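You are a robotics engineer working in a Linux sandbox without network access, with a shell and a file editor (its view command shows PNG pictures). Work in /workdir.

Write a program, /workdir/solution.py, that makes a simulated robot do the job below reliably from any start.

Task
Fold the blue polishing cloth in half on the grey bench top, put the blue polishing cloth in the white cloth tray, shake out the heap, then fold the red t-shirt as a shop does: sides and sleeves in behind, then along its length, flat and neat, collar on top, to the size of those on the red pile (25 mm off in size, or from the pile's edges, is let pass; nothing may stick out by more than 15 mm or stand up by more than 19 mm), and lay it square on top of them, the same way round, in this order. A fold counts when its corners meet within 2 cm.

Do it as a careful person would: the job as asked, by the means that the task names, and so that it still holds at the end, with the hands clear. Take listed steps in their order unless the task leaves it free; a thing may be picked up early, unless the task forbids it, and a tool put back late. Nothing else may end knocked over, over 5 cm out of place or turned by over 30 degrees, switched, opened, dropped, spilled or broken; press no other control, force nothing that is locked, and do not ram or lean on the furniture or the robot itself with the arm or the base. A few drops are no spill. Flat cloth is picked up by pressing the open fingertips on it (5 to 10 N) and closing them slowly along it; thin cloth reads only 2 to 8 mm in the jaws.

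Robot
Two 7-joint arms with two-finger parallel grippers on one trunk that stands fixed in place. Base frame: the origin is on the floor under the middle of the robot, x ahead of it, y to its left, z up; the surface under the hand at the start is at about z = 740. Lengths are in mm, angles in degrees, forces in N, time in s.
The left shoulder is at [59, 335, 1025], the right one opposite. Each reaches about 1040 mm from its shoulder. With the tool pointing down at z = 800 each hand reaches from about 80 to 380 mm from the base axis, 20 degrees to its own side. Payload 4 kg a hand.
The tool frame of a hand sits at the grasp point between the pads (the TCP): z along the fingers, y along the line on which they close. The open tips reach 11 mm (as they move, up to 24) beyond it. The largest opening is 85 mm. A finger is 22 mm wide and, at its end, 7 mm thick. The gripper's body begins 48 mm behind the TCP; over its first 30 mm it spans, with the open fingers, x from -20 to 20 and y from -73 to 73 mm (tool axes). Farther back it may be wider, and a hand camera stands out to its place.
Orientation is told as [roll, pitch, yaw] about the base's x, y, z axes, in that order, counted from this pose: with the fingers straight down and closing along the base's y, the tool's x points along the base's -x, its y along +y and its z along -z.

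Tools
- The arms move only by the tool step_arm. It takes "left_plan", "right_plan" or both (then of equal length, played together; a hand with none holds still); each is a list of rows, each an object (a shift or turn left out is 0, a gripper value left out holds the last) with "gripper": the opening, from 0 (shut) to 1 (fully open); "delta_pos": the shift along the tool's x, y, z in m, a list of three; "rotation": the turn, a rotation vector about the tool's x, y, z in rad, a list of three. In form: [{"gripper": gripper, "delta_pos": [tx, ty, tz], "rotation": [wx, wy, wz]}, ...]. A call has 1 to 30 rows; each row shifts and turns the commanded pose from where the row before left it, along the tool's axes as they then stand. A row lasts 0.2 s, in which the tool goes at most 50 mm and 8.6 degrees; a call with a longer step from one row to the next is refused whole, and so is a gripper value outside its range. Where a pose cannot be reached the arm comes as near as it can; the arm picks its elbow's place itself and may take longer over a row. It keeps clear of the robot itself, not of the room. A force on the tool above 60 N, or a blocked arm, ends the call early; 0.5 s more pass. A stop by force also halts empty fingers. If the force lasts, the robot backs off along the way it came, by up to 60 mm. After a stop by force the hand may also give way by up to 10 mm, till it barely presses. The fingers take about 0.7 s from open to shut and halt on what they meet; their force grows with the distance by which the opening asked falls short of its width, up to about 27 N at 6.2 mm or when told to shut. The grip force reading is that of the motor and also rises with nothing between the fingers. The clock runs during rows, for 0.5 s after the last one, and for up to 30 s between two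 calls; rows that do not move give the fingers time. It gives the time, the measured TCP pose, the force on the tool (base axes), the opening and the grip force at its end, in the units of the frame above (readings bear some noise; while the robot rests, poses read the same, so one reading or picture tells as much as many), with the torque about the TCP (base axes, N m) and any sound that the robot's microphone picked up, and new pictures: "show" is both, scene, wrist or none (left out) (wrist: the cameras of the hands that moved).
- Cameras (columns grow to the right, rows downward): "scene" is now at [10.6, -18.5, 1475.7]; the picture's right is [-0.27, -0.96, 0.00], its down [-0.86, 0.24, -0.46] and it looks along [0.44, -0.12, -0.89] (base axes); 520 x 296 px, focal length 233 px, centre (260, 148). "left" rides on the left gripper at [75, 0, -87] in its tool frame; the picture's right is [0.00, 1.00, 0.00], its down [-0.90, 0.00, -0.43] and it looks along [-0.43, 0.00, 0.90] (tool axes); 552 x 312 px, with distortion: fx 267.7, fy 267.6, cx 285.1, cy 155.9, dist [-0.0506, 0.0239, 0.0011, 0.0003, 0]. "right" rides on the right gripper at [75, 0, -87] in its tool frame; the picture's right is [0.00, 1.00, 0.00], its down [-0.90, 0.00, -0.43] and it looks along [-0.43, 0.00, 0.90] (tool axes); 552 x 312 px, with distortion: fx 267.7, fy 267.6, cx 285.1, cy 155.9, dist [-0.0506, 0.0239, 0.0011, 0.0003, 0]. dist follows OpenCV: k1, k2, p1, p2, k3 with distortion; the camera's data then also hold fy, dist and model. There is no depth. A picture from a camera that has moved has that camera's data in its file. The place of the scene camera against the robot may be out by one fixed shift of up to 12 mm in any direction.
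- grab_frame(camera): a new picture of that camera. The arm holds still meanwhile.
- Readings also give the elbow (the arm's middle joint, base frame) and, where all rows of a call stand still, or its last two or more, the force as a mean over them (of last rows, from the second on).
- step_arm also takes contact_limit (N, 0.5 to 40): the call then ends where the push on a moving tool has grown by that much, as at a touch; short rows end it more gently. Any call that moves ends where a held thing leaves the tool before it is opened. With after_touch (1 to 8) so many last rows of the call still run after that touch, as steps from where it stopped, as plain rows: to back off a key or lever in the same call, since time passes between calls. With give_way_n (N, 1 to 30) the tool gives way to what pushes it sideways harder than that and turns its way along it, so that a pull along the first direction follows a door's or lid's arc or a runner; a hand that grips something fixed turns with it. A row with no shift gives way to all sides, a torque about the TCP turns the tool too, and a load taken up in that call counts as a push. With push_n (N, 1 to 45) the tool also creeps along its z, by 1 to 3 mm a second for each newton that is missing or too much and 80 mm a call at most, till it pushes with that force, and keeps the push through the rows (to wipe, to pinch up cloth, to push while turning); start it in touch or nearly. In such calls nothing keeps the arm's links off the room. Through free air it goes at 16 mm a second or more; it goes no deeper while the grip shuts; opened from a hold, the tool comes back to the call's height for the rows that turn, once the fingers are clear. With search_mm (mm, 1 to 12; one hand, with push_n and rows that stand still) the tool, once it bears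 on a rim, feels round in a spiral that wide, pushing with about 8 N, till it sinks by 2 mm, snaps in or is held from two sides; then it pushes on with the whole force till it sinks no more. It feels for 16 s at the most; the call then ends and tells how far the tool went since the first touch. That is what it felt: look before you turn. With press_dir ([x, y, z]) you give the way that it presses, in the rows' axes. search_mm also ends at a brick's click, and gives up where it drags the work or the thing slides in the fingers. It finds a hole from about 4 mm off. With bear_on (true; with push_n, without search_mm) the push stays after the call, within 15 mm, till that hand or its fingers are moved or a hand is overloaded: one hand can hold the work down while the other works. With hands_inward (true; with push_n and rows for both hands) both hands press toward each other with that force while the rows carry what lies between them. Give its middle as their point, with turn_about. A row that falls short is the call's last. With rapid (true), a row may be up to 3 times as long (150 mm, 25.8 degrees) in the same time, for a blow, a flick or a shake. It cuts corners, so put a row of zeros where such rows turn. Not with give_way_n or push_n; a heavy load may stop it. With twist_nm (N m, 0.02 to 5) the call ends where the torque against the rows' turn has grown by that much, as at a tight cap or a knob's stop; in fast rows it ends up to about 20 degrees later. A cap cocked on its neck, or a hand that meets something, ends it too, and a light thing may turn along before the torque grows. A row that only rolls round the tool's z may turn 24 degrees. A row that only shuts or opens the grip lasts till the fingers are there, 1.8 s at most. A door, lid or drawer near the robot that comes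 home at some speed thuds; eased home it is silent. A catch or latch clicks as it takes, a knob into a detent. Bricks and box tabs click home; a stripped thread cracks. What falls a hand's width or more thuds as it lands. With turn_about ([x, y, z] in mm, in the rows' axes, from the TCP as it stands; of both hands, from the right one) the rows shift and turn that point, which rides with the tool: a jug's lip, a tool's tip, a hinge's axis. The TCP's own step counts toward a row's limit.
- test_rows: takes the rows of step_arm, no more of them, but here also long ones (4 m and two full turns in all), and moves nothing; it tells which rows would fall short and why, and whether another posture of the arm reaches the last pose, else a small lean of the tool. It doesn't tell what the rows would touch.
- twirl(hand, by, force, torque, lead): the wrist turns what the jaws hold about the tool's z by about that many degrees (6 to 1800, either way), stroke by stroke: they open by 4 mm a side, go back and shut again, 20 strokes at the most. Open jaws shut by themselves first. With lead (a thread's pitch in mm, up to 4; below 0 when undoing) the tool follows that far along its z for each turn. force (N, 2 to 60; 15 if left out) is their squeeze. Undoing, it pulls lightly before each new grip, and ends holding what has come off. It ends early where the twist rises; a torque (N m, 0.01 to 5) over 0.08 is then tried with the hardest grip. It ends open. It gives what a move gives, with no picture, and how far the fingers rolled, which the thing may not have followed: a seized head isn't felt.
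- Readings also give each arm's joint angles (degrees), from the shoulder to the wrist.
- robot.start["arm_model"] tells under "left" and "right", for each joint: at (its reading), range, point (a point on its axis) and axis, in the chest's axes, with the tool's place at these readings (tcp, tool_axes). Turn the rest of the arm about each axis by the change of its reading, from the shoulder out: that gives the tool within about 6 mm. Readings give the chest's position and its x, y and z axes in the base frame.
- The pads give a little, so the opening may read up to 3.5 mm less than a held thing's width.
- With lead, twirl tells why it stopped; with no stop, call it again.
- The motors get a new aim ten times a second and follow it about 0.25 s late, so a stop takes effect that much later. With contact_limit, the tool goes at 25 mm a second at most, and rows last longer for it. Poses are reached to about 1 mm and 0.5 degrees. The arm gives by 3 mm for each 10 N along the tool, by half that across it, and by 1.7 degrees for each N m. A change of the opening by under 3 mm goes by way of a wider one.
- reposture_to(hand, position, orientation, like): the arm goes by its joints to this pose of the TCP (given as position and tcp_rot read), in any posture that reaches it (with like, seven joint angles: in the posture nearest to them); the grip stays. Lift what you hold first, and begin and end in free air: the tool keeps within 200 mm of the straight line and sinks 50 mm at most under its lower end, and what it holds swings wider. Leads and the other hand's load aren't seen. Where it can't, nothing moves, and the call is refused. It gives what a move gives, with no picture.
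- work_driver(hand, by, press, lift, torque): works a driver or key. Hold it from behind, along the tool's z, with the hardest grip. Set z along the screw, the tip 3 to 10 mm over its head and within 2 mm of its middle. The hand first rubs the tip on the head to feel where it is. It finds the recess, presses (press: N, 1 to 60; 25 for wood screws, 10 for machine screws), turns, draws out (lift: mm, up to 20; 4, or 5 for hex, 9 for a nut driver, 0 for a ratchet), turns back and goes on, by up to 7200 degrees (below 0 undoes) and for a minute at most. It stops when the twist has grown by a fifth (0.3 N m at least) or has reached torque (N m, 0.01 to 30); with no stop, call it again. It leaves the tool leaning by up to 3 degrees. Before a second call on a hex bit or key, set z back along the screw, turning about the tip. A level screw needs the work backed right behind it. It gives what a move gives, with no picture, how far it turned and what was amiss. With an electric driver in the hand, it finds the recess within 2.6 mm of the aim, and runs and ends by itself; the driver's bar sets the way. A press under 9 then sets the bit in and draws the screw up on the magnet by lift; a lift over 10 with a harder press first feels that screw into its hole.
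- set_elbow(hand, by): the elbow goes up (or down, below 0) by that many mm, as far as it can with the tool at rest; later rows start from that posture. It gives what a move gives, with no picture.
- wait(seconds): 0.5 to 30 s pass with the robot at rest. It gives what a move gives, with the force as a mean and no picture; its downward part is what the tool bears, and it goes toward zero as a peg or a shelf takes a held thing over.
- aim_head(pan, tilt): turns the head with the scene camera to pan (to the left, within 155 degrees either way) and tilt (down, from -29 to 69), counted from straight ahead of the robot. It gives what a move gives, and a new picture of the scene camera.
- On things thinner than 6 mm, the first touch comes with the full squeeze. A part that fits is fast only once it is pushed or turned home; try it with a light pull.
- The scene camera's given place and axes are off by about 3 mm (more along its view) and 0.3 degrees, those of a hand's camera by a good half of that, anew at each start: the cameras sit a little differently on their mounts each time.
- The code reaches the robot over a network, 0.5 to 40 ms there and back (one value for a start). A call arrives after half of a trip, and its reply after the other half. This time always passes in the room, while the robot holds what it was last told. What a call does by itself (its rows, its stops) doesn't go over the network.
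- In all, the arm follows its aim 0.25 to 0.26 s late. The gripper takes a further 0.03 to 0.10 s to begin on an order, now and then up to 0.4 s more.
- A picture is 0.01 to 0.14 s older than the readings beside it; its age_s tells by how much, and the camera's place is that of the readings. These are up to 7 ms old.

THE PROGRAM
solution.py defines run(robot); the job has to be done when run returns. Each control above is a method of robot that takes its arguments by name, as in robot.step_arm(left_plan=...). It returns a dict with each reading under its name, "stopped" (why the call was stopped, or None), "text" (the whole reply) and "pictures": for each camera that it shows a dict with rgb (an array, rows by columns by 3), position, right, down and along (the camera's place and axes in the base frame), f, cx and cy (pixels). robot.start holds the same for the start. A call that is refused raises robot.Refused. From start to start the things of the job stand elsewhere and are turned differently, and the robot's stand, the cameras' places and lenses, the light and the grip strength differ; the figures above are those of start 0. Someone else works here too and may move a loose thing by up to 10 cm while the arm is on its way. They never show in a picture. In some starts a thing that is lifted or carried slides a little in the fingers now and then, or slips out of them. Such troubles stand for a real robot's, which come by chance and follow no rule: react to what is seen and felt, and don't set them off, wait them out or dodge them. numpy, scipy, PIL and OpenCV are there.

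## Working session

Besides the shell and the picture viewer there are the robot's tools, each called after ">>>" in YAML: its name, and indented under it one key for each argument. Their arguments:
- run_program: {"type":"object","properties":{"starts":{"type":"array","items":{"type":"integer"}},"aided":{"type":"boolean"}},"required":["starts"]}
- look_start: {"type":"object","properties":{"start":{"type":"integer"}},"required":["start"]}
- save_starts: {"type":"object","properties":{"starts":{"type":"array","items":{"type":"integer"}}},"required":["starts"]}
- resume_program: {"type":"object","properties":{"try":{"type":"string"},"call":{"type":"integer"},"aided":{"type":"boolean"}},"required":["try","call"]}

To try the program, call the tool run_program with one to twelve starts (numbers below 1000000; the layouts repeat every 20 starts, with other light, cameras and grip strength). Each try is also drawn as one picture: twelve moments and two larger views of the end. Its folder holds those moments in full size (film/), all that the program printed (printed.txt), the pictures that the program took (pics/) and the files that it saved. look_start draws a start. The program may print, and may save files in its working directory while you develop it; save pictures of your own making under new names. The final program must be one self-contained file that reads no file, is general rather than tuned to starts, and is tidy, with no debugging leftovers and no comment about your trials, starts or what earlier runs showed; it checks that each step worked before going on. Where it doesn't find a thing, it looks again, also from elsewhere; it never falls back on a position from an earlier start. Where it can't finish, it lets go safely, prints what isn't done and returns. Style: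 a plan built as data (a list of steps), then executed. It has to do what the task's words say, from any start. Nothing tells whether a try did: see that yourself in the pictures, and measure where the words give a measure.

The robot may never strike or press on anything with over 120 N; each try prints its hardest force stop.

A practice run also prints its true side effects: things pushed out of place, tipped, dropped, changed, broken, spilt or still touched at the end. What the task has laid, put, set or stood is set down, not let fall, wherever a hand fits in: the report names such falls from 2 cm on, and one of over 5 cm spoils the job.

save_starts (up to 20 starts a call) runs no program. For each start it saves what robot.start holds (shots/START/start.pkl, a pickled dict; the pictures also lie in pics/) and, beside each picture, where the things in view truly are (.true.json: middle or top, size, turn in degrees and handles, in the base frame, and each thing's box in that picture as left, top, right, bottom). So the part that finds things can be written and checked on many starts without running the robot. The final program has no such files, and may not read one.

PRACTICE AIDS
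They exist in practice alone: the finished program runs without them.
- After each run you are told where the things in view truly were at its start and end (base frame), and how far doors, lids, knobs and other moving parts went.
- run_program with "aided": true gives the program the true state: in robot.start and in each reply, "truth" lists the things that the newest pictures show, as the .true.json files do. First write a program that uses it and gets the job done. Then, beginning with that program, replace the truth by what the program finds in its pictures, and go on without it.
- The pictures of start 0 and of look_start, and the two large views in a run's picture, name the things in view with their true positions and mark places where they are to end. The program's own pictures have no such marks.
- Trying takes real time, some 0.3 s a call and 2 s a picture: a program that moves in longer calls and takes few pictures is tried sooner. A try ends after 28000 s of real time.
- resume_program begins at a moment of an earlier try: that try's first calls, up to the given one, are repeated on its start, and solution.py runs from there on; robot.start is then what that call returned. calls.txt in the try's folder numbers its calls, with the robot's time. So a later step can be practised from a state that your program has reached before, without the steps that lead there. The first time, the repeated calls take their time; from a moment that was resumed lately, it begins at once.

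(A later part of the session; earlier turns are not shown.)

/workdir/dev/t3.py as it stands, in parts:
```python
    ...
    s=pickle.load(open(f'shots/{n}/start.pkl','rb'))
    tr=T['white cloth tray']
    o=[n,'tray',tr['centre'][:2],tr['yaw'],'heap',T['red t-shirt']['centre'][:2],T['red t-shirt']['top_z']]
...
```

```bash
cd /workdir; for n in 0 1 2 3 4 5 6 7 8 9 10 11; do echo "== $n"; grep -E 'T white|T folded|T shirt board|STEP (park|shake)' runs/009_start$n/log.txt | cut -c1-60 | sed 's/white cloth//; s/\[320.*//' | tr '\n' ';' | tr -s ' '; echo; done; grep -h -E 'slid|slip|left the tool' runs/*/log.txt | sort | uniq -c; sed -n '/STEP shake_out/,/STEP fold_sides/p' runs/009_start2/log.txt | grep '^\[' | cut -c1-48 | tr '\n' ';'
```

```text
== 0
 T tray [427,221,752] -101.0 ; T folded red t-shirt [447,-571,777] -101.0 [286.0, 372.0,; T tray [433,218,752] -100.0 ;STEP park_tray 59; T tray [429,222,753] -98.0 ; T tray [712,193,753] -90.0 ; T tray [706,196,752] -88.0 ; T tray [856,-568,752] -90.0 ; T shirt board [446,-568,744] -102.0 [290.0, 360.0, 8.0];STEP shake_out 73;
== 1
 T tray [368,218,752] -76.0 ; T folded red t-shirt [495,-524,777] -77.0 [286.0, 372.0, ; T tray [373,221,752] -77.0 ;STEP park_tray 49; T tray [375,224,752] -78.0 ; T tray [724,188,753] -90.0 ; T tray [723,192,753] -89.0 ; T tray [859,-568,752] -90.0 ; T shirt board [493,-522,744] -79.0 [290.0, 360.0, 8.0];STEP shake_out 67;
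== 2
 T tray [421,247,752] -107.0 ; T folded red t-shirt [521,-539,777] -101.0 [286.0, 372.0,; T tray [424,246,752] -107.0 ; T tray [434,241,752] -106.0 ;STEP park_tray 49; T tray [432,230,752] -107.0 ; T tray [725,185,752] -90.0 ; T tray [860,-569,752] -90.0 ; T shirt board [520,-537,744] -102.0 [290.0, 360.0, 8.0];STEP shake_out 65;
== 3
 T tray [418,247,752] -80.0 ; T folded red t-shirt [465,-589,777] -95.0 [286.0, 372.0, ;STEP park_tray 46; T tray [421,245,753] -81.0 ; T tray [724,191,753] -90.0 ; T tray [724,204,753] -89.0 ; T tray [858,-570,752] -90.0 ; T shirt board [463,-586,744] -96.0 [290.0, 360.0, 8.0];STEP shake_out 60;
== 4
 T tray [350,286,752] -81.0 ; T folded red t-shirt [507,-597,777] -79.0 [286.0, 372.0, ; T tray [355,287,752] -80.0 ;STEP park_tray 49; T tray [367,278,752] -84.0 ; T tray [730,191,753] -90.0 ; T tray [729,197,752] -90.0 ; T tray [859,-569,752] -90.0 ; T shirt board [505,-595,744] -81.0 [290.0, 360.0, 8.0];STEP shake_out 65;
== 5
 T tray [354,212,752] -93.0 ; T folded red t-shirt [497,-570,777] -71.0 [286.0, 372.0, ; T tray [359,212,752] -92.0 ; T tray [371,211,752] -92.0 ;STEP park_tray 46; T tray [719,189,752] -90.0 ; T tray [861,-566,753] -90.0 ; T shirt board [495,-568,744] -72.0 [290.0, 360.0, 8.0];STEP shake_out 62;
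== 6
 T tray [439,267,752] -94.0 ; T folded red t-shirt [466,-608,777] -82.0 [286.0, 372.0, ; T tray [443,266,752] -94.0 ; T tray [453,263,752] -93.0 ;STEP park_tray 63; T tray [453,267,753] -93.0 ; T tray [720,192,753] -90.0 ; T tray [719,203,753] -90.0 ; T tray [862,-566,753] -90.0 ; T shirt board [465,-606,744] -83.0 [290.0, 360.0, 8.0];STEP shake_out 79;
== 7
 T tray [414,218,752] -70.0 ; T folded red t-shirt [480,-545,777] -111.0 [286.0, 372.0,;STEP park_tray 62; T tray [416,215,753] -70.0 ; T tray [725,190,753] -90.0 ; T tray [725,181,753] -90.0 ; T tray [860,-569,755] -90.0 ; T shirt board [479,-542,744] -112.0 [290.0, 360.0, 8.0]; T tray [861,-570,752] -90.0 ;STEP shake_out 76;
== 8
 T tray [349,229,752] -94.0 ; T folded red t-shirt [411,-577,777] -90.0 [286.0, 372.0, ; T tray [353,229,752] -93.0 ; T tray [364,226,752] -93.0 ;STEP park_tray 49; T tray [716,186,753] -90.0 ; T tray [852,-572,752] -90.0 ;STEP shake_out 68; T shirt board [410,-575,744] -91.0 [290.0, 360.0, 8.0];
== 9
 T tray [411,205,752] -113.0 ; T folded red t-shirt [490,-556,777] -102.0 [286.0, 372.0,; T tray [414,205,752] -114.0 ; T tray [417,200,752] -112.0 ;STEP park_tray 61; T tray [410,206,752] -109.0 ; T tray [715,193,752] -90.0 ; T tray [716,197,752] -90.0 ; T tray [869,-568,752] -90.0 ; T shirt board [489,-554,744] -103.0 [290.0, 360.0, 8.0];STEP shake_out 77;
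== 10
 T tray [400,196,752] -70.0 ; T folded red t-shirt [442,-589,777] -102.0 [286.0, 372.0,;STEP park_tray 48; T tray [717,192,753] -90.0 ; T tray [717,194,752] -90.0 ; T tray [862,-568,752] -90.0 ; T shirt board [441,-587,744] -104.0 [290.0, 360.0, 8.0];STEP shake_out 64;
== 11
 T tray [369,262,752] -89.0 ; T folded red t-shirt [448,-609,777] -86.0 [286.0, 372.0, ; T tray [373,262,752] -89.0 ; T tray [384,260,752] -88.0 ;STEP park_tray 51; T tray [718,191,752] -90.0 ; T tray [859,-568,752] -90.0 ; T shirt board [446,-607,744] -87.0 [290.0, 360.0, 8.0];STEP shake_out 68;
      3     ! stopped in row 3 (left hand): the held thing left the tool; the commanded pose is now the measured one
      1     ! stopped in row 3 (right hand): the held thing left the tool; the commanded pose is now the measured one
      1     ! stopped in row 4 (left hand): the held thing left the tool; the commanded pose is now the measured one
      1 RESULT FAILED fold_cloth the robot stopped (stopped in row 3 (left hand): the held thing left the tool; the commanded pose is now the measured one)
      1 RESULT FAILED shake_out the robot stopped (stopped in row 3 (left hand): the held thing left the tool; the commanded pose is now the measured one)
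      1 RESULT FAILED stow_cloth the robot stopped (stopped in row 3 (left hand): the held thing left the tool; the commanded pose is now the measured one)
      1 RESULT FAILED stow_cloth the robot stopped (stopped in row 3 (right hand): the held thing left the tool; the commanded pose is now the measured one)
      1 RESULT FAILED the robot stopped (stopped in row 4 (left hand): the held thing left the tool; the commanded pose is now the measured one)
      1 [14 35s t=27.4] step_arm fold rows=14 stopped in row 3 (right hand): the held thing left the tool; the commanded pose is now the measured one 
      1 [36 30s t=39.0] step_arm w40 t45 model [691.8  50.  763.7] rows=6 stopped in row 4 (left hand): the held thing left the tool; the commanded pose is now the measured one 
      1 [49 197s t=88.7] slide_tray/begin 6 | l [493,466,1173] F[0.0,-0.9,0.3] o84.9 j[-21,25,34,66,-47,111,114] | r [452,89,906] F[-1.5,-0.1,0.6] o30.3 j[44,37,-14,84,23,52,-58]
      1 [50 203s t=92.3] park_tray/slide_tray 10 | r [452,89,776] F[-0.7,-0.5,-0.4] o2.8 j[47,48,-8,91,27,34,-65]
      1 [51 209s t=94.8] slide_tray/carry 10 | r [732,32,775] F[-0.7,-0.3,1.7] o2.8 j[28,71,-13,35,21,63,-39]
      1 [51 254s t=115.0] slide_tray/begin 8 | l [492,464,1172] F[-0.2,0.4,0.7] o85.0 j[-50,24,-16,65,-30,100,101] | r [376,48,905] F[0.0,-0.3,1.1] o29.7 j[47,30,-15,98,26,49,-80]
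      1 [52 213s t=97.5] slide_tray/release 8 | r [729,30,936] F[-0.5,-0.3,0.4] o25.8 j[28,58,-13,37,20,69,-37]
      1 [52 258s t=118.5] park_tray/slide_tray 10 | r [377,50,774] F[-1.0,1.0,-0.3] o3.2 j[52,42,-8,105,36,31,-91]
      1 [53 242s t=91.3] slide_tray/begin 5 | l [493,466,1172] F[-0.7,0.0,-0.2] o85.5 j[-51,25,-19,64,-29,100,100] | r [465,54,903] F[0.3,0.6,0.5] o30.2 j[34,35,-20,90,25,46,-46]
      1 [53 262s t=121.5] slide_tray/carry 12 | r [732,31,774] F[-0.8,-0.4,0.9] o2.7 j[26,72,-19,35,28,64,-41]
      1 [54 134s t=82.8] slide_tray/begin 5 | l [494,498,1176] F[0.9,0.6,-0.1] o82.6 j[-50,28,-15,58,-28,104,102] | r [457,54,905] F[0.6,-0.3,1.1] o30.5 j[60,33,19,92,-6,44,-22]
      1 [54 222s t=102.8] slide_tray/begin 9 | l [492,465,1172] F[0.5,-1.0,-0.3] o85.3 j[-51,25,-18,65,-29,100,101] | r [393,77,906] F[0.7,0.0,-0.1] o30.2 j[54,34,-6,88,21,56,-88]
      1 [54 239s t=105.2] slide_tray/begin 7 | l [492,465,1172] F[0.2,-0.5,0.3] o85.0 j[-50,24,-17,64,-29,100,101] | r [385,121,904] F[-1.2,-0.4,0.1] o30.5 j[52,36,-15,86,26,53,-71]
      1 [54 245s t=110.2] slide_tray/begin 6 | l [491,465,1172] F[-0.7,0.1,0.7] o85.0 j[-50,24,-17,65,-30,100,101] | r [413,72,905] F[0.6,-1.2,0.6] o30.2 j[42,33,-18,92,27,49,-61]
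      1 [54 247s t=94.8] park_tray/slide_tray 10 | r [463,50,773] F[0.3,-0.7,0.3] o3.0 j[40,46,-11,98,32,28,-54]
      1 [54 248s t=104.0] slide_tray/begin 8 | l [492,465,1173] F[-0.9,0.9,-0.4] o85.3 j[-50,25,-17,64,-29,101,101] | r [370,67,902] F[-0.3,-0.7,-0.1] o29.8 j[51,31,-12,96,25,50,-81]
      1 [54 265s t=124.4] slide_tray/release 8 | r [728,32,934] F[-0.3,0.1,-1.6] o26.0 j[25,59,-22,37,28,70,-40]
      1 [55 134s t=83.5] slide_tray/begin 1 | l [494,498,1177] F[1.2,0.7,0.3] o82.6 j[-50,28,-15,58,-28,104,102] | r [462,48,905] F[0.1,-0.1,-0.2] o30.5 j[59,32,19,93,-6,43,-22]
      1 [55 144s t=86.2] slide_tray/begin 6 | l [494,498,1176] F[0.5,0.7,1.6] o83.0 j[-51,28,-15,58,-28,104,102] | r [455,94,904] F[0.9,-0.3,-0.7] o30.6 j[57,36,8,84,5,49,-44]
      1 [55 218s t=101.9] slide_tray/begin 6 | l [493,466,1173] F[-0.5,-0.3,0.4] o84.9 j[-21,25,34,66,-47,111,114] | r [732,44,906] F[0.6,-0.8,0.0] o29.5 j[40,50,5,68,36,34,-62]
      1 [55 226s t=106.3] park_tray/slide_tray 10 | r [393,76,775] F[-0.8,-0.4,0.9] o2.7 j[57,46,-2,94,24,39,-94]
      1 [55 245s t=108.6] park_tray/slide_tray 10 | r [385,120,774] F[0.3,-0.4,-0.6] o2.6 j[55,47,-9,93,32,36,-80]
      1 [55 246s t=111.0] slide_tray/begin 1 | l [491,465,1172] F[-0.1,-0.1,0.1] o85.0 j[-50,24,-17,65,-30,100,101] | r [413,73,905] F[-0.2,0.2,-0.3] o30.2 j[42,33,-18,92,27,49,-61]
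      1 [55 248s t=104.7] slide_tray/begin 1 | l [492,465,1173] F[-0.0,0.1,-0.0] o85.3 j[-50,25,-17,64,-29,101,101] | r [370,68,902] F[0.2,0.3,-0.2] o29.8 j[51,31,-12,96,25,50,-80]
      1 [55 257s t=97.3] slide_tray/carry 9 | r [729,33,775] F[-0.3,-0.5,-1.2] o2.6 j[28,71,-14,37,22,62,-40]
      1 [56 137s t=87.0] park_tray/slide_tray 10 | r [463,49,777] F[-0.1,0.0,2.1] o2.7 j[56,45,15,99,-8,25,-21]
      1 [56 147s t=89.8] park_tray/slide_tray 10 | r [454,95,774] F[0.5,-0.4,0.7] o2.9 j[58,48,9,90,6,32,-46]
      1 [56 160s t=93.4] slide_tray/begin 8 | l [494,498,1176] F[-1.0,-0.1,0.3] o85.3 j[-51,28,-17,58,-27,104,101] | r [343,73,906] F[0.8,-0.4,-0.1] o30.6 j[58,29,-6,97,20,50,-78]
      1 [56 185s t=128.1] slide_tray/begin 7 | l [494,498,1176] F[-0.7,-0.2,-0.7] o85.2 j[-48,27,-10,58,150,-105,-78] | r [377,124,905] F[0.0,0.8,0.8] o30.4 j[67,35,10,87,7,50,-57]
      1 [56 225s t=105.6] park_tray/slide_tray 10 | r [731,45,776] F[0.6,0.1,0.3] o3.0 j[45,62,14,72,40,20,-75]
      1 [56 230s t=109.0] slide_tray/carry 11 | r [732,27,776] F[-2.0,-1.3,4.0] o2.7 j[27,71,-15,35,23,64,-39]
      1 [56 230s t=109.1] slide_tray/begin 8 | l [492,465,1172] F[-0.5,0.1,-0.2] o85.1 j[-50,24,-16,65,-30,100,101] | r [400,101,903] F[0.4,-0.4,0.7] o30.4 j[51,35,-12,87,24,53,-73]
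      1 [56 251s t=114.3] park_tray/slide_tray 10 | r [412,70,774] F[-0.7,0.4,0.8] o2.8 j[48,44,-10,100,34,30,-71]
      1 [56 254s t=108.2] park_tray/slide_tray 10 | r [370,67,772] F[-0.1,0.6,2.4] o2.5 j[56,43,-6,103,33,32,-91]
      1 [56 254s t=112.3] slide_tray/carry 12 | r [732,32,776] F[-0.5,0.2,0.1] o2.6 j[27,72,-16,35,26,63,-40]
      1 [56 262s t=99.9] slide_tray/release 8 | r [726,30,933] F[-0.1,-0.3,-0.9] o26.1 j[27,57,-16,39,23,68,-39]
      1 [57 144s t=89.5] slide_tray/carry 9 | r [734,34,778] F[-0.1,0.5,0.1] o2.7 j[36,71,19,35,-11,63,-28]
      1 [57 153s t=92.4] slide_tray/carry 10 | r [729,34,774] F[-0.4,-0.4,1.3] o2.9 j[33,70,6,37,2,61,-32]
      1 [57 164s t=97.0] park_tray/slide_tray 10 | r [342,73,776] F[-0.5,0.0,0.2] o2.7 j[62,42,0,104,26,30,-86]
      1 [57 188s t=131.6] park_tray/slide_tray 10 | r [376,124,775] F[0.1,1.2,1.1] o2.7 j[68,46,11,94,6,32,-59]
      1 [57 198s t=126.9] slide_tray/begin 6 | l [494,498,1175] F[0.3,0.3,-0.1] o85.2 j[-48,28,-11,58,150,-105,-77] | r [412,68,902] F[-0.8,-0.5,0.8] o30.5 j[61,31,11,95,4,43,-40]
      1 [57 234s t=111.6] slide_tray/release 8 | r [731,30,936] F[-0.9,-0.3,-0.4] o25.8 j[26,58,-18,36,24,70,-38]
      1 [57 235s t=112.7] park_tray/slide_tray 10 | r [400,101,774] F[-0.1,0.3,-0.1] o3.0 j[55,46,-6,94,28,35,-80]
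      1 [57 245s t=111.4] slide_tray/carry 26 | r [862,-729,775] F[-1.6,1.1,4.0] o3.0 j[-40,88,-60,18,39,48,34]
      1 [57 257s t=117.0] slide_tray/carry 11 | r [729,30,774] F[0.2,-0.2,1.1] o2.8 j[27,71,-16,37,25,63,-40]
      1 [57 258s t=114.9] slide_tray/release 8 | r [730,31,936] F[0.2,0.2,-1.5] o25.7 j[26,58,-17,37,24,69,-38]
      1 [57 269s t=111.2] slide_tray/carry 12 | r [731,28,772] F[-0.5,-0.7,-2.3] o2.5 j[26,71,-17,37,26,62,-41]
      1 [57 271s t=129.1] slide_tray/begin 7 | l [492,464,1172] F[0.2,-0.5,-0.7] o85.0 j[-50,24,-16,65,-30,100,101] | r [727,31,905] F[0.3,-0.3,0.3] o29.8 j[37,49,-1,71,46,34,-70]
      1 [58 146s t=92.0] slide_tray/release 8 | r [732,30,930] F[-0.2,-0.1,-1.4] o25.9 j[34,66,19,18,-10,84,-28]
      1 [58 157s t=94.9] slide_tray/release 8 | r [730,33,924] F[-0.3,-0.2,-1.0] o26.0 j[32,66,6,19,1,83,-30]
      1 [58 172s t=100.3] slide_tray/carry 13 | r [733,34,776] F[0.7,0.2,-1.0] o2.7 j[28,72,-12,34,20,64,-38]
      1 [58 197s t=134.5] slide_tray/carry 12 | r [728,31,775] F[-1.1,-1.0,5.7] o2.7 j[33,70,5,36,2,62,-32]
      1 [58 202s t=130.5] park_tray/slide_tray 10 | r [413,69,774] F[-0.4,0.2,0.7] o2.8 j[60,44,11,101,3,25,-42]
      1 [58 239s t=115.4] slide_tray/carry 11 | r [730,32,774] F[-0.8,-1.3,2.8] o2.6 j[27,71,-14,36,23,63,-39]
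      1 [58 252s t=115.4] slide_tray/release 9 | r [863,-727,933] F[-0.1,0.7,-0.6] o25.9 j[-46,72,-57,36,41,40,21]
      1 [58 262s t=119.6] slide_tray/release 8 | r [728,33,936] F[-0.6,-0.7,-0.4] o26.0 j[26,58,-18,37,25,70,-39]
      1 [58 274s t=113.9] slide_tray/release 8 | r [728,27,935] F[0.6,0.4,-0.4] o25.8 j[25,58,-20,39,26,68,-40]
      1 [58 276s t=132.6] park_tray/slide_tray 10 | r [726,32,774] F[0.3,-0.7,0.1] o2.7 j[42,61,9,74,52,21,-85]
      1 [59 175s t=102.8] slide_tray/release 8 | r [732,31,926] F[0.0,0.3,-0.9] o26.0 j[30,67,-12,16,18,85,-32]
      1 [59 201s t=137.9] slide_tray/release 8 | r [728,32,923] F[1.0,0.4,-0.2] o25.9 j[32,66,6,19,2,83,-30]
      1 [59 210s t=133.2] slide_tray/carry 11 | r [734,34,773] F[0.5,-0.5,1.6] o2.8 j[33,72,9,34,-1,63,-31]
      1 [59 241s t=118.1] slide_tray/release 8 | r [729,31,936] F[-0.3,0.2,0.1] o25.8 j[26,58,-17,38,23,69,-38]
      1 [59 267s t=104.3] slide_tray/begin 6 | l [492,465,1173] F[0.7,0.7,0.2] o85.5 j[-51,25,-19,64,-29,100,100] | r [721,34,902] F[-0.6,-0.1,0.4] o29.9 j[41,49,5,72,39,32,-66]
      1 [59 286s t=138.5] slide_tray/carry 26 | r [868,-725,776] F[0.3,0.2,-2.9] o3.1 j[-38,89,-63,16,43,49,34]
      1 [60 212s t=135.7] slide_tray/release 8 | r [730,32,923] F[0.8,0.4,-1.2] o26.1 j[32,66,9,20,-1,83,-30]
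      1 [60 240s t=116.2] slide_tray/begin 6 | l [492,465,1172] F[-0.2,-0.2,0.2] o85.3 j[-51,25,-18,65,-29,100,101] | r [728,27,906] F[0.3,0.0,1.3] o29.8 j[38,49,2,71,39,33,-65]
      1 [60 265s t=120.0] slide_tray/begin 6 | l [492,464,1172] F[0.1,0.2,-0.8] o85.0 j[-50,24,-17,65,-30,100,101] | r [737,39,907] F[-0.2,-0.5,-0.4] o29.7 j[38,50,2,68,40,34,-64]
      1 [60 273s t=107.8] park_tray/slide_tray 10 | r [720,36,774] F[1.2,0.3,-0.7] o3.0 j[46,61,16,75,41,18,-78]
      1 [60 289s t=141.4] slide_tray/release 9 | r [864,-726,935] F[0.2,0.1,0.7] o26.0 j[-45,73,-60,35,47,42,17]
      1 [61 151s t=96.5] slide_tray/begin 6 | l [494,498,1176] F[0.1,0.1,0.4] o82.6 j[-50,28,-15,58,-28,104,102] | r [729,33,908] F[0.6,0.3,0.9] o30.0 j[54,52,35,71,-6,29,-34]
      1 [61 163s t=99.4] slide_tray/begin 6 | l [494,498,1176] F[0.2,-0.1,-0.1] o83.0 j[-51,28,-15,58,-28,104,102] | r [726,40,905] F[-0.6,0.4,-0.2] o30.0 j[50,51,24,71,10,28,-46]
      1 [61 187s t=135.4] slide_tray/begin 13 | l [494,498,1177] F[0.2,0.8,-0.5] o85.0 j[-48,27,-11,58,150,-105,-78] | r [381,96,906] F[-0.8,0.5,0.1] o30.1 j[50,37,-17,85,28,60,84]
      1 [61 207s t=127.5] slide_tray/begin 8 | l [494,497,1176] F[-0.7,0.1,-0.6] o85.2 j[-48,28,-12,58,150,-105,-78] | r [356,52,905] F[-0.9,0.0,0.0] o29.8 j[60,28,0,100,17,47,-75]
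      1 [61 246s t=119.8] park_tray/slide_tray 10 | r [728,28,775] F[0.4,-0.1,1.8] o3.2 j[44,60,14,74,42,18,-77]
      1 [61 270s t=123.7] park_tray/slide_tray 10 | r [738,39,775] F[1.2,-0.1,0.5] o2.9 j[43,62,11,71,45,21,-78]
      1 [61 289s t=113.7] slide_tray/carry 26 | r [865,-726,774] F[-0.9,-1.0,1.4] o3.0 j[-40,88,-60,18,41,47,33]
      1 [62 155s t=100.0] park_tray/slide_tray 10 | r [730,34,776] F[0.1,0.8,-0.5] o2.8 j[54,64,34,74,-9,16,-38]
      1 [62 166s t=103.0] park_tray/slide_tray 10 | r [725,41,774] F[1.0,0.0,-0.1] o3.2 j[52,63,27,74,8,15,-51]
      1 [62 180s t=107.4] slide_tray/begin 6 | l [494,497,1176] F[-0.2,-0.2,0.8] o85.3 j[-51,28,-17,58,-27,104,101] | r [735,42,904] F[0.7,0.6,-0.4] o30.7 j[41,51,6,68,34,33,-61]
      1 [62 189s t=138.7] park_tray/slide_tray 10 | r [380,95,775] F[0.1,0.4,-0.5] o2.6 j[53,48,-13,92,34,44,75]
      1 [62 208s t=142.4] slide_tray/begin 6 | l [494,498,1176] F[0.5,0.1,0.4] o85.2 j[-48,27,-10,58,150,-105,-78] | r [727,32,904] F[-0.4,-0.1,-1.0] o29.5 j[50,51,25,70,11,30,-48]
      1 [62 210s t=131.1] park_tray/slide_tray 10 | r [355,53,776] F[-0.2,-0.3,1.1] o2.8 j[63,41,4,106,21,28,-82]
      1 [62 246s t=122.6] slide_tray/begin 6 | l [492,465,1173] F[-0.5,-0.5,-0.1] o85.1 j[-50,24,-16,65,-30,100,101] | r [726,33,904] F[-0.3,0.2,0.6] o30.0 j[39,49,4,72,39,32,-66]
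      1 [62 253s t=114.7] slide_tray/begin 8 | l [491,467,1172] F[0.6,0.4,0.8] o85.1 j[-57,26,-29,64,-24,99,97] | r [426,62,904] F[-0.5,0.8,0.2] o30.4 j[48,34,-10,89,23,53,-77]
      1 [62 253s t=125.5] slide_tray/carry 26 | r [863,-728,775] F[-2.1,2.0,5.1] o3.2 j[-39,88,-59,17,39,49,34]
      1 [62 271s t=126.3] slide_tray/begin 6 | l [491,465,1172] F[0.2,0.1,-0.1] o85.0 j[-50,24,-17,65,-30,100,101] | r [728,35,905] F[0.8,-0.5,-0.2] o29.7 j[38,49,1,70,42,34,-67]
      1 [62 281s t=119.2] slide_tray/begin 7 | l [492,465,1173] F[0.1,0.1,0.1] o85.3 j[-50,25,-17,64,-29,101,101] | r [726,31,900] F[1.3,1.0,0.9] o30.2 j[38,49,1,72,43,32,-68]
      1 [62 283s t=129.4] slide_tray/carry 26 | r [866,-728,776] F[-0.8,-0.8,1.9] o2.9 j[-39,89,-62,16,42,48,34]
      1 [62 293s t=116.6] slide_tray/release 9 | r [863,-725,934] F[0.5,-0.5,-0.1] o26.1 j[-45,72,-57,36,44,40,18]
      1 [63 163s t=106.6] slide_tray/carry 26 | r [866,-727,782] F[-0.4,0.2,-1.1] o3.0 j[-37,84,-33,19,9,45,39]
      1 [63 184s t=110.9] park_tray/slide_tray 10 | r [733,41,776] F[0.6,-0.3,0.5] o2.8 j[45,62,15,71,37,20,-73]
      1 [63 186s t=108.7] slide_tray/carry 26 | r [862,-728,774] F[-0.7,0.8,4.4] o3.0 j[-39,86,-45,19,23,46,36]
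      1 [63 196s t=141.7] slide_tray/carry 12 | r [733,30,775] F[-0.5,-0.7,2.6] o2.6 j[25,73,-24,34,33,65,138]
      1 [63 213s t=146.1] park_tray/slide_tray 10 | r [725,32,773] F[-1.0,0.8,-0.6] o2.5 j[52,63,28,74,10,16,-54]
      1 [63 217s t=134.0] slide_tray/carry 12 | r [731,32,776] F[0.0,-1.3,1.6] o2.8 j[29,71,-9,36,17,62,-38]
      1 [63 218s t=141.6] slide_tray/begin 6 | l [494,499,1175] F[-0.9,-0.7,-0.4] o85.2 j[-48,27,-11,58,150,-105,-77] | r [731,36,901] F[-0.4,0.2,-0.3] o29.4 j[50,52,26,70,7,28,-44]
      1 [63 251s t=126.8] park_tray/slide_tray 10 | r [726,34,775] F[0.7,0.7,0.7] o2.7 j[45,61,15,74,42,18,-77]
      1 [63 257s t=118.3] park_tray/slide_tray 10 | r [426,62,774] F[0.3,0.4,-0.1] o2.6 j[51,46,-6,96,30,35,-86]
      1 [63 257s t=128.8] slide_tray/release 9 | r [864,-727,932] F[-1.0,0.8,0.9] o25.9 j[-45,72,-55,35,38,40,22]
      1 [63 276s t=129.8] park_tray/slide_tray 10 | r [729,34,777] F[-0.3,-0.1,0.1] o2.8 j[43,61,11,74,47,20,-80]
      1 [63 282s t=119.9] slide_tray/begin 1 | l [492,465,1173] F[0.1,0.4,0.2] o85.3 j[-50,25,-17,64,-29,101,101] | r [725,30,900] F[0.3,0.0,-0.1] o30.2 j[38,49,1,72,43,32,-68]
      1 [63 285s t=132.2] slide_tray/release 9 | r [863,-726,934] F[-0.2,0.2,-1.0] o26.1 j[-46,73,-59,36,45,40,18]
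      1 [64 167s t=109.8] slide_tray/release 8 | r [863,-727,930] F[0.3,0.0,-0.7] o25.9 j[-34,79,-31,1,9,66,36]
      1 [64 189s t=112.3] slide_tray/release 8 | r [864,-725,923] F[-0.1,0.7,-0.8] o25.8 j[-33,80,-43,1,21,66,36]
      1 [64 192s t=116.7] slide_tray/carry 26 | r [864,-729,776] F[0.0,0.4,0.6] o2.8 j[-39,88,-59,16,38,49,35]
      1 [64 198s t=144.2] slide_tray/release 8 | r [731,32,923] F[1.4,-0.2,-0.9] o25.8 j[28,67,-25,19,31,84,145]
      1 [64 218s t=142.4] slide_tray/begin 1 | l [494,499,1175] F[0.9,0.3,0.6] o85.2 j[-48,27,-11,58,150,-105,-77] | r [730,39,906] F[-0.4,-0.1,0.4] o29.4 j[51,52,26,70,7,29,-44]
      1 [64 219s t=136.5] slide_tray/release 8 | r [732,34,924] F[-0.9,0.4,-1.6] o26.2 j[30,67,-9,17,15,84,-33]
      1 [64 229s t=151.8] slide_tray/carry 26 | r [861,-728,775] F[0.6,1.4,-1.9] o2.5 j[-39,86,-45,19,24,46,36]
      1 [64 261s t=132.5] slide_tray/carry 26 | r [866,-727,774] F[-1.8,0.9,2.5] o2.7 j[-39,89,-62,16,41,48,34]
      1 [64 264s t=120.8] slide_tray/carry 10 | r [731,34,775] F[-0.2,-0.2,-2.4] o2.6 j[27,72,-17,35,26,64,-41]
      1 [64 285s t=123.5] park_tray/slide_tray 10 | r [723,30,779] F[1.6,-0.4,2.2] o2.9 j[44,60,11,75,48,20,-83]
      1 [64 286s t=135.6] slide_tray/carry 26 | r [863,-727,777] F[-0.6,0.1,1.8] o2.8 j[-40,88,-61,19,42,48,32]
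      1 [65 195s t=119.8] slide_tray/release 8 | r [866,-729,906] F[-0.2,0.3,1.2] o26.1 j[-33,81,-57,1,35,64,36] 
      1 [65 223s t=146.9] park_tray/slide_tray 10 | r [729,40,780] F[0.2,0.2,-0.1] o2.9 j[52,63,29,73,6,17,-50]
      1 [65 231s t=154.6] slide_tray/release 8 | r [862,-727,924] F[-0.1,1.1,-0.4] o25.9 j[-34,80,-44,1,22,66,36]
      1 [65 245s t=100.5] slide_tray/begin 5 | l [492,465,1175] F[0.7,-0.7,0.1] o84.8 j[-56,26,-27,64,-25,99,97] | r [474,67,904] F[-1.1,0.5,-0.4] o30.4 j[38,36,-16,87,22,48,-43]
      1 [65 265s t=135.2] slide_tray/release 9 | r [864,-724,931] F[0.5,-1.0,-1.4] o25.8 j[-46,72,-58,37,45,40,18]
      1 [65 270s t=124.5] slide_tray/release 8 | r [729,32,937] F[0.7,0.7,0.1] o25.7 j[26,58,-17,38,24,69,-38]
      1 [65 289s t=138.3] slide_tray/release 9 | r [862,-726,935] F[-0.1,-0.2,-0.1] o26.0 j[-45,72,-57,37,45,40,17]
      1 [65 295s t=129.2] slide_tray/carry 26 | r [859,-730,779] F[-1.7,-1.6,2.7] o2.9 j[-41,87,-61,22,42,46,31]
      1 [66 239s t=152.6] slide_tray/carry 26 | r [862,-725,782] F[0.6,-0.7,-2.5] o3.3 j[-39,84,-40,21,18,45,36]
      1 [66 252s t=104.2] park_tray/slide_tray 10 | r [473,67,775] F[-0.7,0.6,0.1] o3.0 j[41,47,-10,93,28,31,-51]
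      1 [66 264s t=122.4] slide_tray/begin 9 | l [492,465,1173] F[-0.2,-0.2,0.4] o83.1 j[-50,25,-18,64,151,-100,-80] | r [376,50,906] F[1.1,0.8,-0.5] o30.4 j[51,32,-12,94,24,55,-94]
      1 [66 298s t=132.3] slide_tray/release 9 | r [856,-729,941] F[-0.2,-0.1,0.3] o26.3 j[-47,72,-60,38,45,40,18]
      1 [67 206s t=151.1] slide_tray/begin 6 | l [494,498,1177] F[0.2,-0.7,-0.5] o85.0 j[-48,27,-11,58,150,-105,-78] | r [726,35,905] F[0.9,0.0,-1.1] o29.9 j[46,50,16,71,24,30,-56]
      1 [67 223s t=141.0] slide_tray/begin 6 | l [494,497,1176] F[0.2,-0.6,-0.4] o85.2 j[-48,28,-12,58,150,-105,-78] | r [728,33,905] F[0.4,-0.8,-1.0] o30.0 j[43,50,11,70,30,32,-61]
      1 [67 241s t=156.0] slide_tray/release 8 | r [860,-728,927] F[-0.3,0.0,0.9] o25.9 j[-34,78,-38,5,16,64,35]
      1 [67 259s t=106.7] slide_tray/carry 9 | r [731,31,777] F[0.0,0.3,-1.7] o3.0 j[28,71,-12,35,21,64,-38]
      1 [67 264s t=124.5] slide_tray/begin 8 | l [492,462,1174] F[0.2,-0.2,0.1] o82.8 j[-54,25,-24,64,-26,99,98] | r [454,108,909] F[-0.8,1.0,-0.3] o30.1 j[49,39,-9,78,21,57,-69]
      1 [67 270s t=125.9] park_tray/slide_tray 10 | r [374,51,777] F[0.1,-1.8,-0.1] o3.1 j[54,44,-7,100,31,38,-104]
      1 [68 214s t=155.4] park_tray/slide_tray 10 | r [724,36,775] F[0.8,0.1,0.0] o2.9 j[49,62,22,74,24,17,-65]
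      1 [68 226s t=144.7] park_tray/slide_tray 10 | r [726,34,775] F[-1.4,0.3,-0.2] o2.7 j[48,62,20,74,30,18,-70]
      1 [68 264s t=109.3] slide_tray/release 8 | r [729,33,938] F[-0.2,0.7,0.2] o25.9 j[28,58,-12,37,19,69,-37]
      1 [68 265s t=125.3] slide_tray/begin 1 | l [492,462,1174] F[-0.1,-0.0,-0.0] o82.8 j[-54,25,-24,64,-26,99,98] | r [454,108,909] F[0.2,0.0,0.3] o30.1 j[49,39,-9,78,21,57,-69]
      1 [68 276s t=129.2] slide_tray/carry 12 | r [732,35,777] F[-0.4,-1.3,2.5] o3.3 j[26,73,-22,33,30,66,-41]
      1 [68 276s t=129.7] slide_tray/begin 6 | l [491,467,1172] F[0.3,0.5,-0.2] o85.1 j[-57,26,-29,64,-24,99,97] | r [721,36,905] F[0.2,0.6,-0.6] o30.1 j[40,48,3,73,41,31,-66]
      1 [69 192s t=111.9] slide_tray/begin 10 | l [496,498,1176] F[-0.5,0.4,0.1] o84.9 j[-53,29,-22,57,-25,104,99] | r [348,62,906] F[-0.4,0.0,-0.9] o29.7 j[65,31,4,95,15,54,-92]
      1 [69 231s t=161.1] slide_tray/carry 26 | r [863,-726,774] F[0.3,-0.7,0.1] o2.9 j[-39,87,-52,19,31,46,34]
      1 [69 243s t=150.4] slide_tray/carry 26 | r [863,-728,775] F[-1.4,0.5,2.4] o2.7 j[-40,87,-56,19,36,47,33]
      1 [69 273s t=128.6] park_tray/slide_tray 10 | r [457,108,776] F[-0.5,0.1,-0.9] o2.8 j[51,50,-5,84,24,41,-75]
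      1 [69 278s t=131.7] slide_tray/release 8 | r [729,32,938] F[-0.3,-0.4,-0.7] o26.0 j[25,59,-22,36,28,71,-40]
      1 [69 280s t=133.2] park_tray/slide_tray 10 | r [720,38,775] F[-1.2,-1.2,0.5] o2.6 j[45,60,14,76,46,18,-81]
      1 [70 196s t=115.1] park_tray/slide_tray 10 | r [349,62,776] F[0.1,0.1,0.1] o2.8 j[66,43,6,101,17,35,-97]
      1 [70 233s t=163.7] slide_tray/release 8 | r [863,-727,922] F[0.0,0.4,-0.8] o25.8 j[-33,80,-51,1,28,66,36]
      1 [70 245s t=153.2] slide_tray/release 8 | r [864,-727,924] F[-0.2,-0.2,0.2] o26.1 j[-33,80,-55,1,33,66,35]
      1 [70 283s t=131.9] slide_tray/carry 10 | r [732,33,776] F[-0.6,0.1,-1.7] o2.8 j[28,72,-12,35,21,64,-39]
      1 [70 292s t=138.9] slide_tray/carry 26 | r [866,-726,776] F[-0.5,-0.4,0.1] o2.6 j[-40,88,-60,18,40,47,33]
      1 [71 200s t=118.0] slide_tray/carry 12 | r [730,34,776] F[-1.4,-1.1,2.0] o3.1 j[29,71,-9,35,18,63,-37]
      1 [71 271s t=113.8] slide_tray/begin 6 | l [492,464,1175] F[0.9,-0.4,0.2] o84.8 j[-56,26,-27,64,-25,99,97] | r [728,23,906] F[0.5,-0.5,0.1] o29.8 j[41,49,8,72,35,32,-63]
      1 [71 289s t=135.4] slide_tray/release 8 | r [732,33,938] F[-0.3,-0.1,0.2] o26.1 j[27,58,-15,36,22,70,-37]
      1 [71 296s t=141.8] slide_tray/release 9 | r [862,-725,936] F[0.7,-0.3,-0.1] o26.3 j[-46,72,-58,37,45,40,17]
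      1 [72 205s t=120.8] slide_tray/release 8 | r [732,34,926] F[0.3,-0.2,-0.4] o26.3 j[30,68,-9,16,16,86,-32]
      1 [72 275s t=117.3] park_tray/slide_tray 10 | r [727,22,776] F[0.2,0.9,-0.2] o3.1 j[46,61,18,76,37,17,-74]
      1 [72 283s t=136.2] slide_tray/begin 7 | l [492,465,1173] F[-0.6,0.9,0.3] o83.1 j[-50,24,-18,64,151,-100,-80] | r [707,39,908] F[-0.5,-0.4,-0.1] o30.2 j[38,48,-3,73,48,37,-75]
      1 [73 286s t=139.7] park_tray/slide_tray 10 | r [708,39,776] F[-0.1,0.1,-0.2] o3.2 j[44,60,9,76,54,23,-89]
      1 [73 294s t=123.1] slide_tray/carry 26 | r [861,-727,781] F[-0.2,-0.1,-1.3] o3.1 j[-41,87,-58,21,39,46,32]
      1 [74 294s t=139.6] slide_tray/begin 6 | l [492,462,1174] F[-0.3,-0.1,-0.8] o82.8 j[-54,25,-24,64,-26,99,98] | r [727,44,905] F[0.0,0.1,-0.2] o30.0 j[40,50,5,69,37,33,-64]
      1 [74 297s t=145.5] slide_tray/carry 26 | r [862,-727,776] F[-2.2,-1.7,3.9] o2.8 j[-40,88,-62,19,43,48,32]
      1 [74 300s t=126.2] slide_tray/release 8 | r [857,-724,942] F[-0.3,0.3,0.7] o25.8 j[-46,71,-56,38,43,41,18]
      1 [75 210s t=125.3] slide_tray/begin 6 | l [496,498,1176] F[0.8,0.3,-0.1] o84.9 j[-53,29,-22,57,-25,104,99] | r [732,48,906] F[0.1,-0.7,0.3] o30.0 j[43,51,9,67,30,33,-60]
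      1 [75 300s t=148.2] slide_tray/release 9 | r [862,-725,934] F[0.0,-1.2,0.3] o26.3 j[-46,73,-61,36,47,41,19]
      1 [75 303s t=143.0] park_tray/slide_tray 10 | r [726,44,775] F[0.1,1.6,-1.0] o3.1 j[46,62,15,72,39,20,-75]
      1 [76 217s t=128.9] park_tray/slide_tray 10 | r [733,49,775] F[-0.6,0.6,0.4] o2.8 j[47,63,17,70,32,20,-69]
      1 [76 322s t=149.6] slide_tray/carry 26 | r [868,-724,777] F[-1.3,-0.8,0.5] o3.1 j[-39,88,-58,18,38,47,33]
      1 [77 226s t=134.6] slide_tray/carry 26 | r [867,-726,775] F[-0.6,0.4,0.1] o2.8 j[-38,88,-57,16,36,49,35]
      1 [77 327s t=152.3] slide_tray/release 9 | r [863,-725,935] F[-0.3,1.1,-1.1] o25.5 j[-46,72,-58,36,42,41,20]
      1 [78 230s t=137.4] slide_tray/release 8 | r [865,-724,924] F[-0.4,0.2,-0.2] o26.1 j[-33,80,-56,1,33,66,35]
[66 267s t=137.2] begin/reposture reposture_to |;[67 267s t=137.9] overview/begin 1 | l [492,465,;[68 268s t=138.7] overview/begin 1 | l [492,465,;[72 274s t=143.6] pinch/begin 17 | l [537,-242,8;[73 284s t=145.3] draw_out/pinch 6 | l [543,-250;[74 290s t=146.1] draw_out/pinch 1 | l [543,-251;[75 297s t=146.8] draw_out/pinch 1 | l [544,-250;[76 305s t=147.5] draw_out/pinch 1 | l [545,-250;[77 431s t=155.8] draw_out/pinch 8 | l [544,-250;[78 552s t=163.2] draw_out/carry 30 | l [746,472;[79 650s t=170.5] draw_out/carry 30 | l [406,-26;[80 672s t=173.8] draw_out/release 10 | l [406,-;[81 678s t=178.2] overview/begin 18 | l [489,465;[85 685s t=181.8] pinch/begin 11 | l [696,310,89;[86 694s t=183.6] draw_out/pinch 6 | l [697,310,;[87 704s t=184.3] draw_out/pinch 1 | l [697,310,;[88 744s t=187.4] draw_out/pinch 8 | l [697,308,;[89 811s t=191.9] draw_out/carry 19 | l [743,474;[90 914s t=199.3] draw_out/carry 30 | l [408,-25;[91 936s t=201.9] draw_out/release 10 | l [410,-;[92 941s t=206.4] overview/begin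 19 | l [492,463;[96 954s t=212.9] begin/reposture reposture_to |;[97 958s t=216.4] pinch/begin 11 | l [784,345,89;[98 960s t=217.9] pinch/begin 1 | l [784,345,896;[99 971s t=219.7] throw/pinch 6 | l [790,343,766;[100 986s t=220.4] throw/pinch 1 | l [791,343,76;[101 997s t=221.1] throw/pinch 1 | l [791,343,76;[102 1146s t=229.4] throw/pinch 7 | l [791,342,7;[103 1203s t=233.3] throw/carry 16 | l [502,372,;[104 1245s t=237.8] shake_out/throw 20 | l [503,;[105 1270s t=240.4] shake/carry 10 | l [505,456,;[106 1281s t=241.8] throw/carry 4 | l [503,454,1;[107 1298s t=243.4] throw/carry 5 | l [727,458,1;[108 1336s t=246.4] throw/carry 12 | l [347,458,;[109 1368s t=249.3] throw/release 9 | l [335,472;[110 1372s t=252.7] overview/begin 14 | l [491,4;[114 1385s t=263.4] begin/reposture reposture_to;[115 1388s t=265.5] pinch/begin 8 | r [489,-241,;[116 1389s t=266.2] pinch/begin 1 | l [715,8,894;[117 1398s t=268.0] spread/pinch 6 | l [729,14,7;[118 1410s t=268.7] spread/pinch 1 | l [729,14,7;[119 1421s t=269.4] spread/pinch 1 | l [729,14,7;[120 1518s t=276.5] spread/pinch 7 | l [732,10,7;[121 1624s t=283.9] spread/carry 30 | l [689,416;[122 1640s t=285.3] spread/carry 4 | l [703,513,;[124 1787s t=292.8] spread/carry 30 | l [721,-84;[125 1805s t=294.0] spread/carry 3 | l [719,-144;[126 1816s t=297.6] spread/release 11 | l [724,-;[127 1819s t=301.6] overview/begin 16 | l [489,4;
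```

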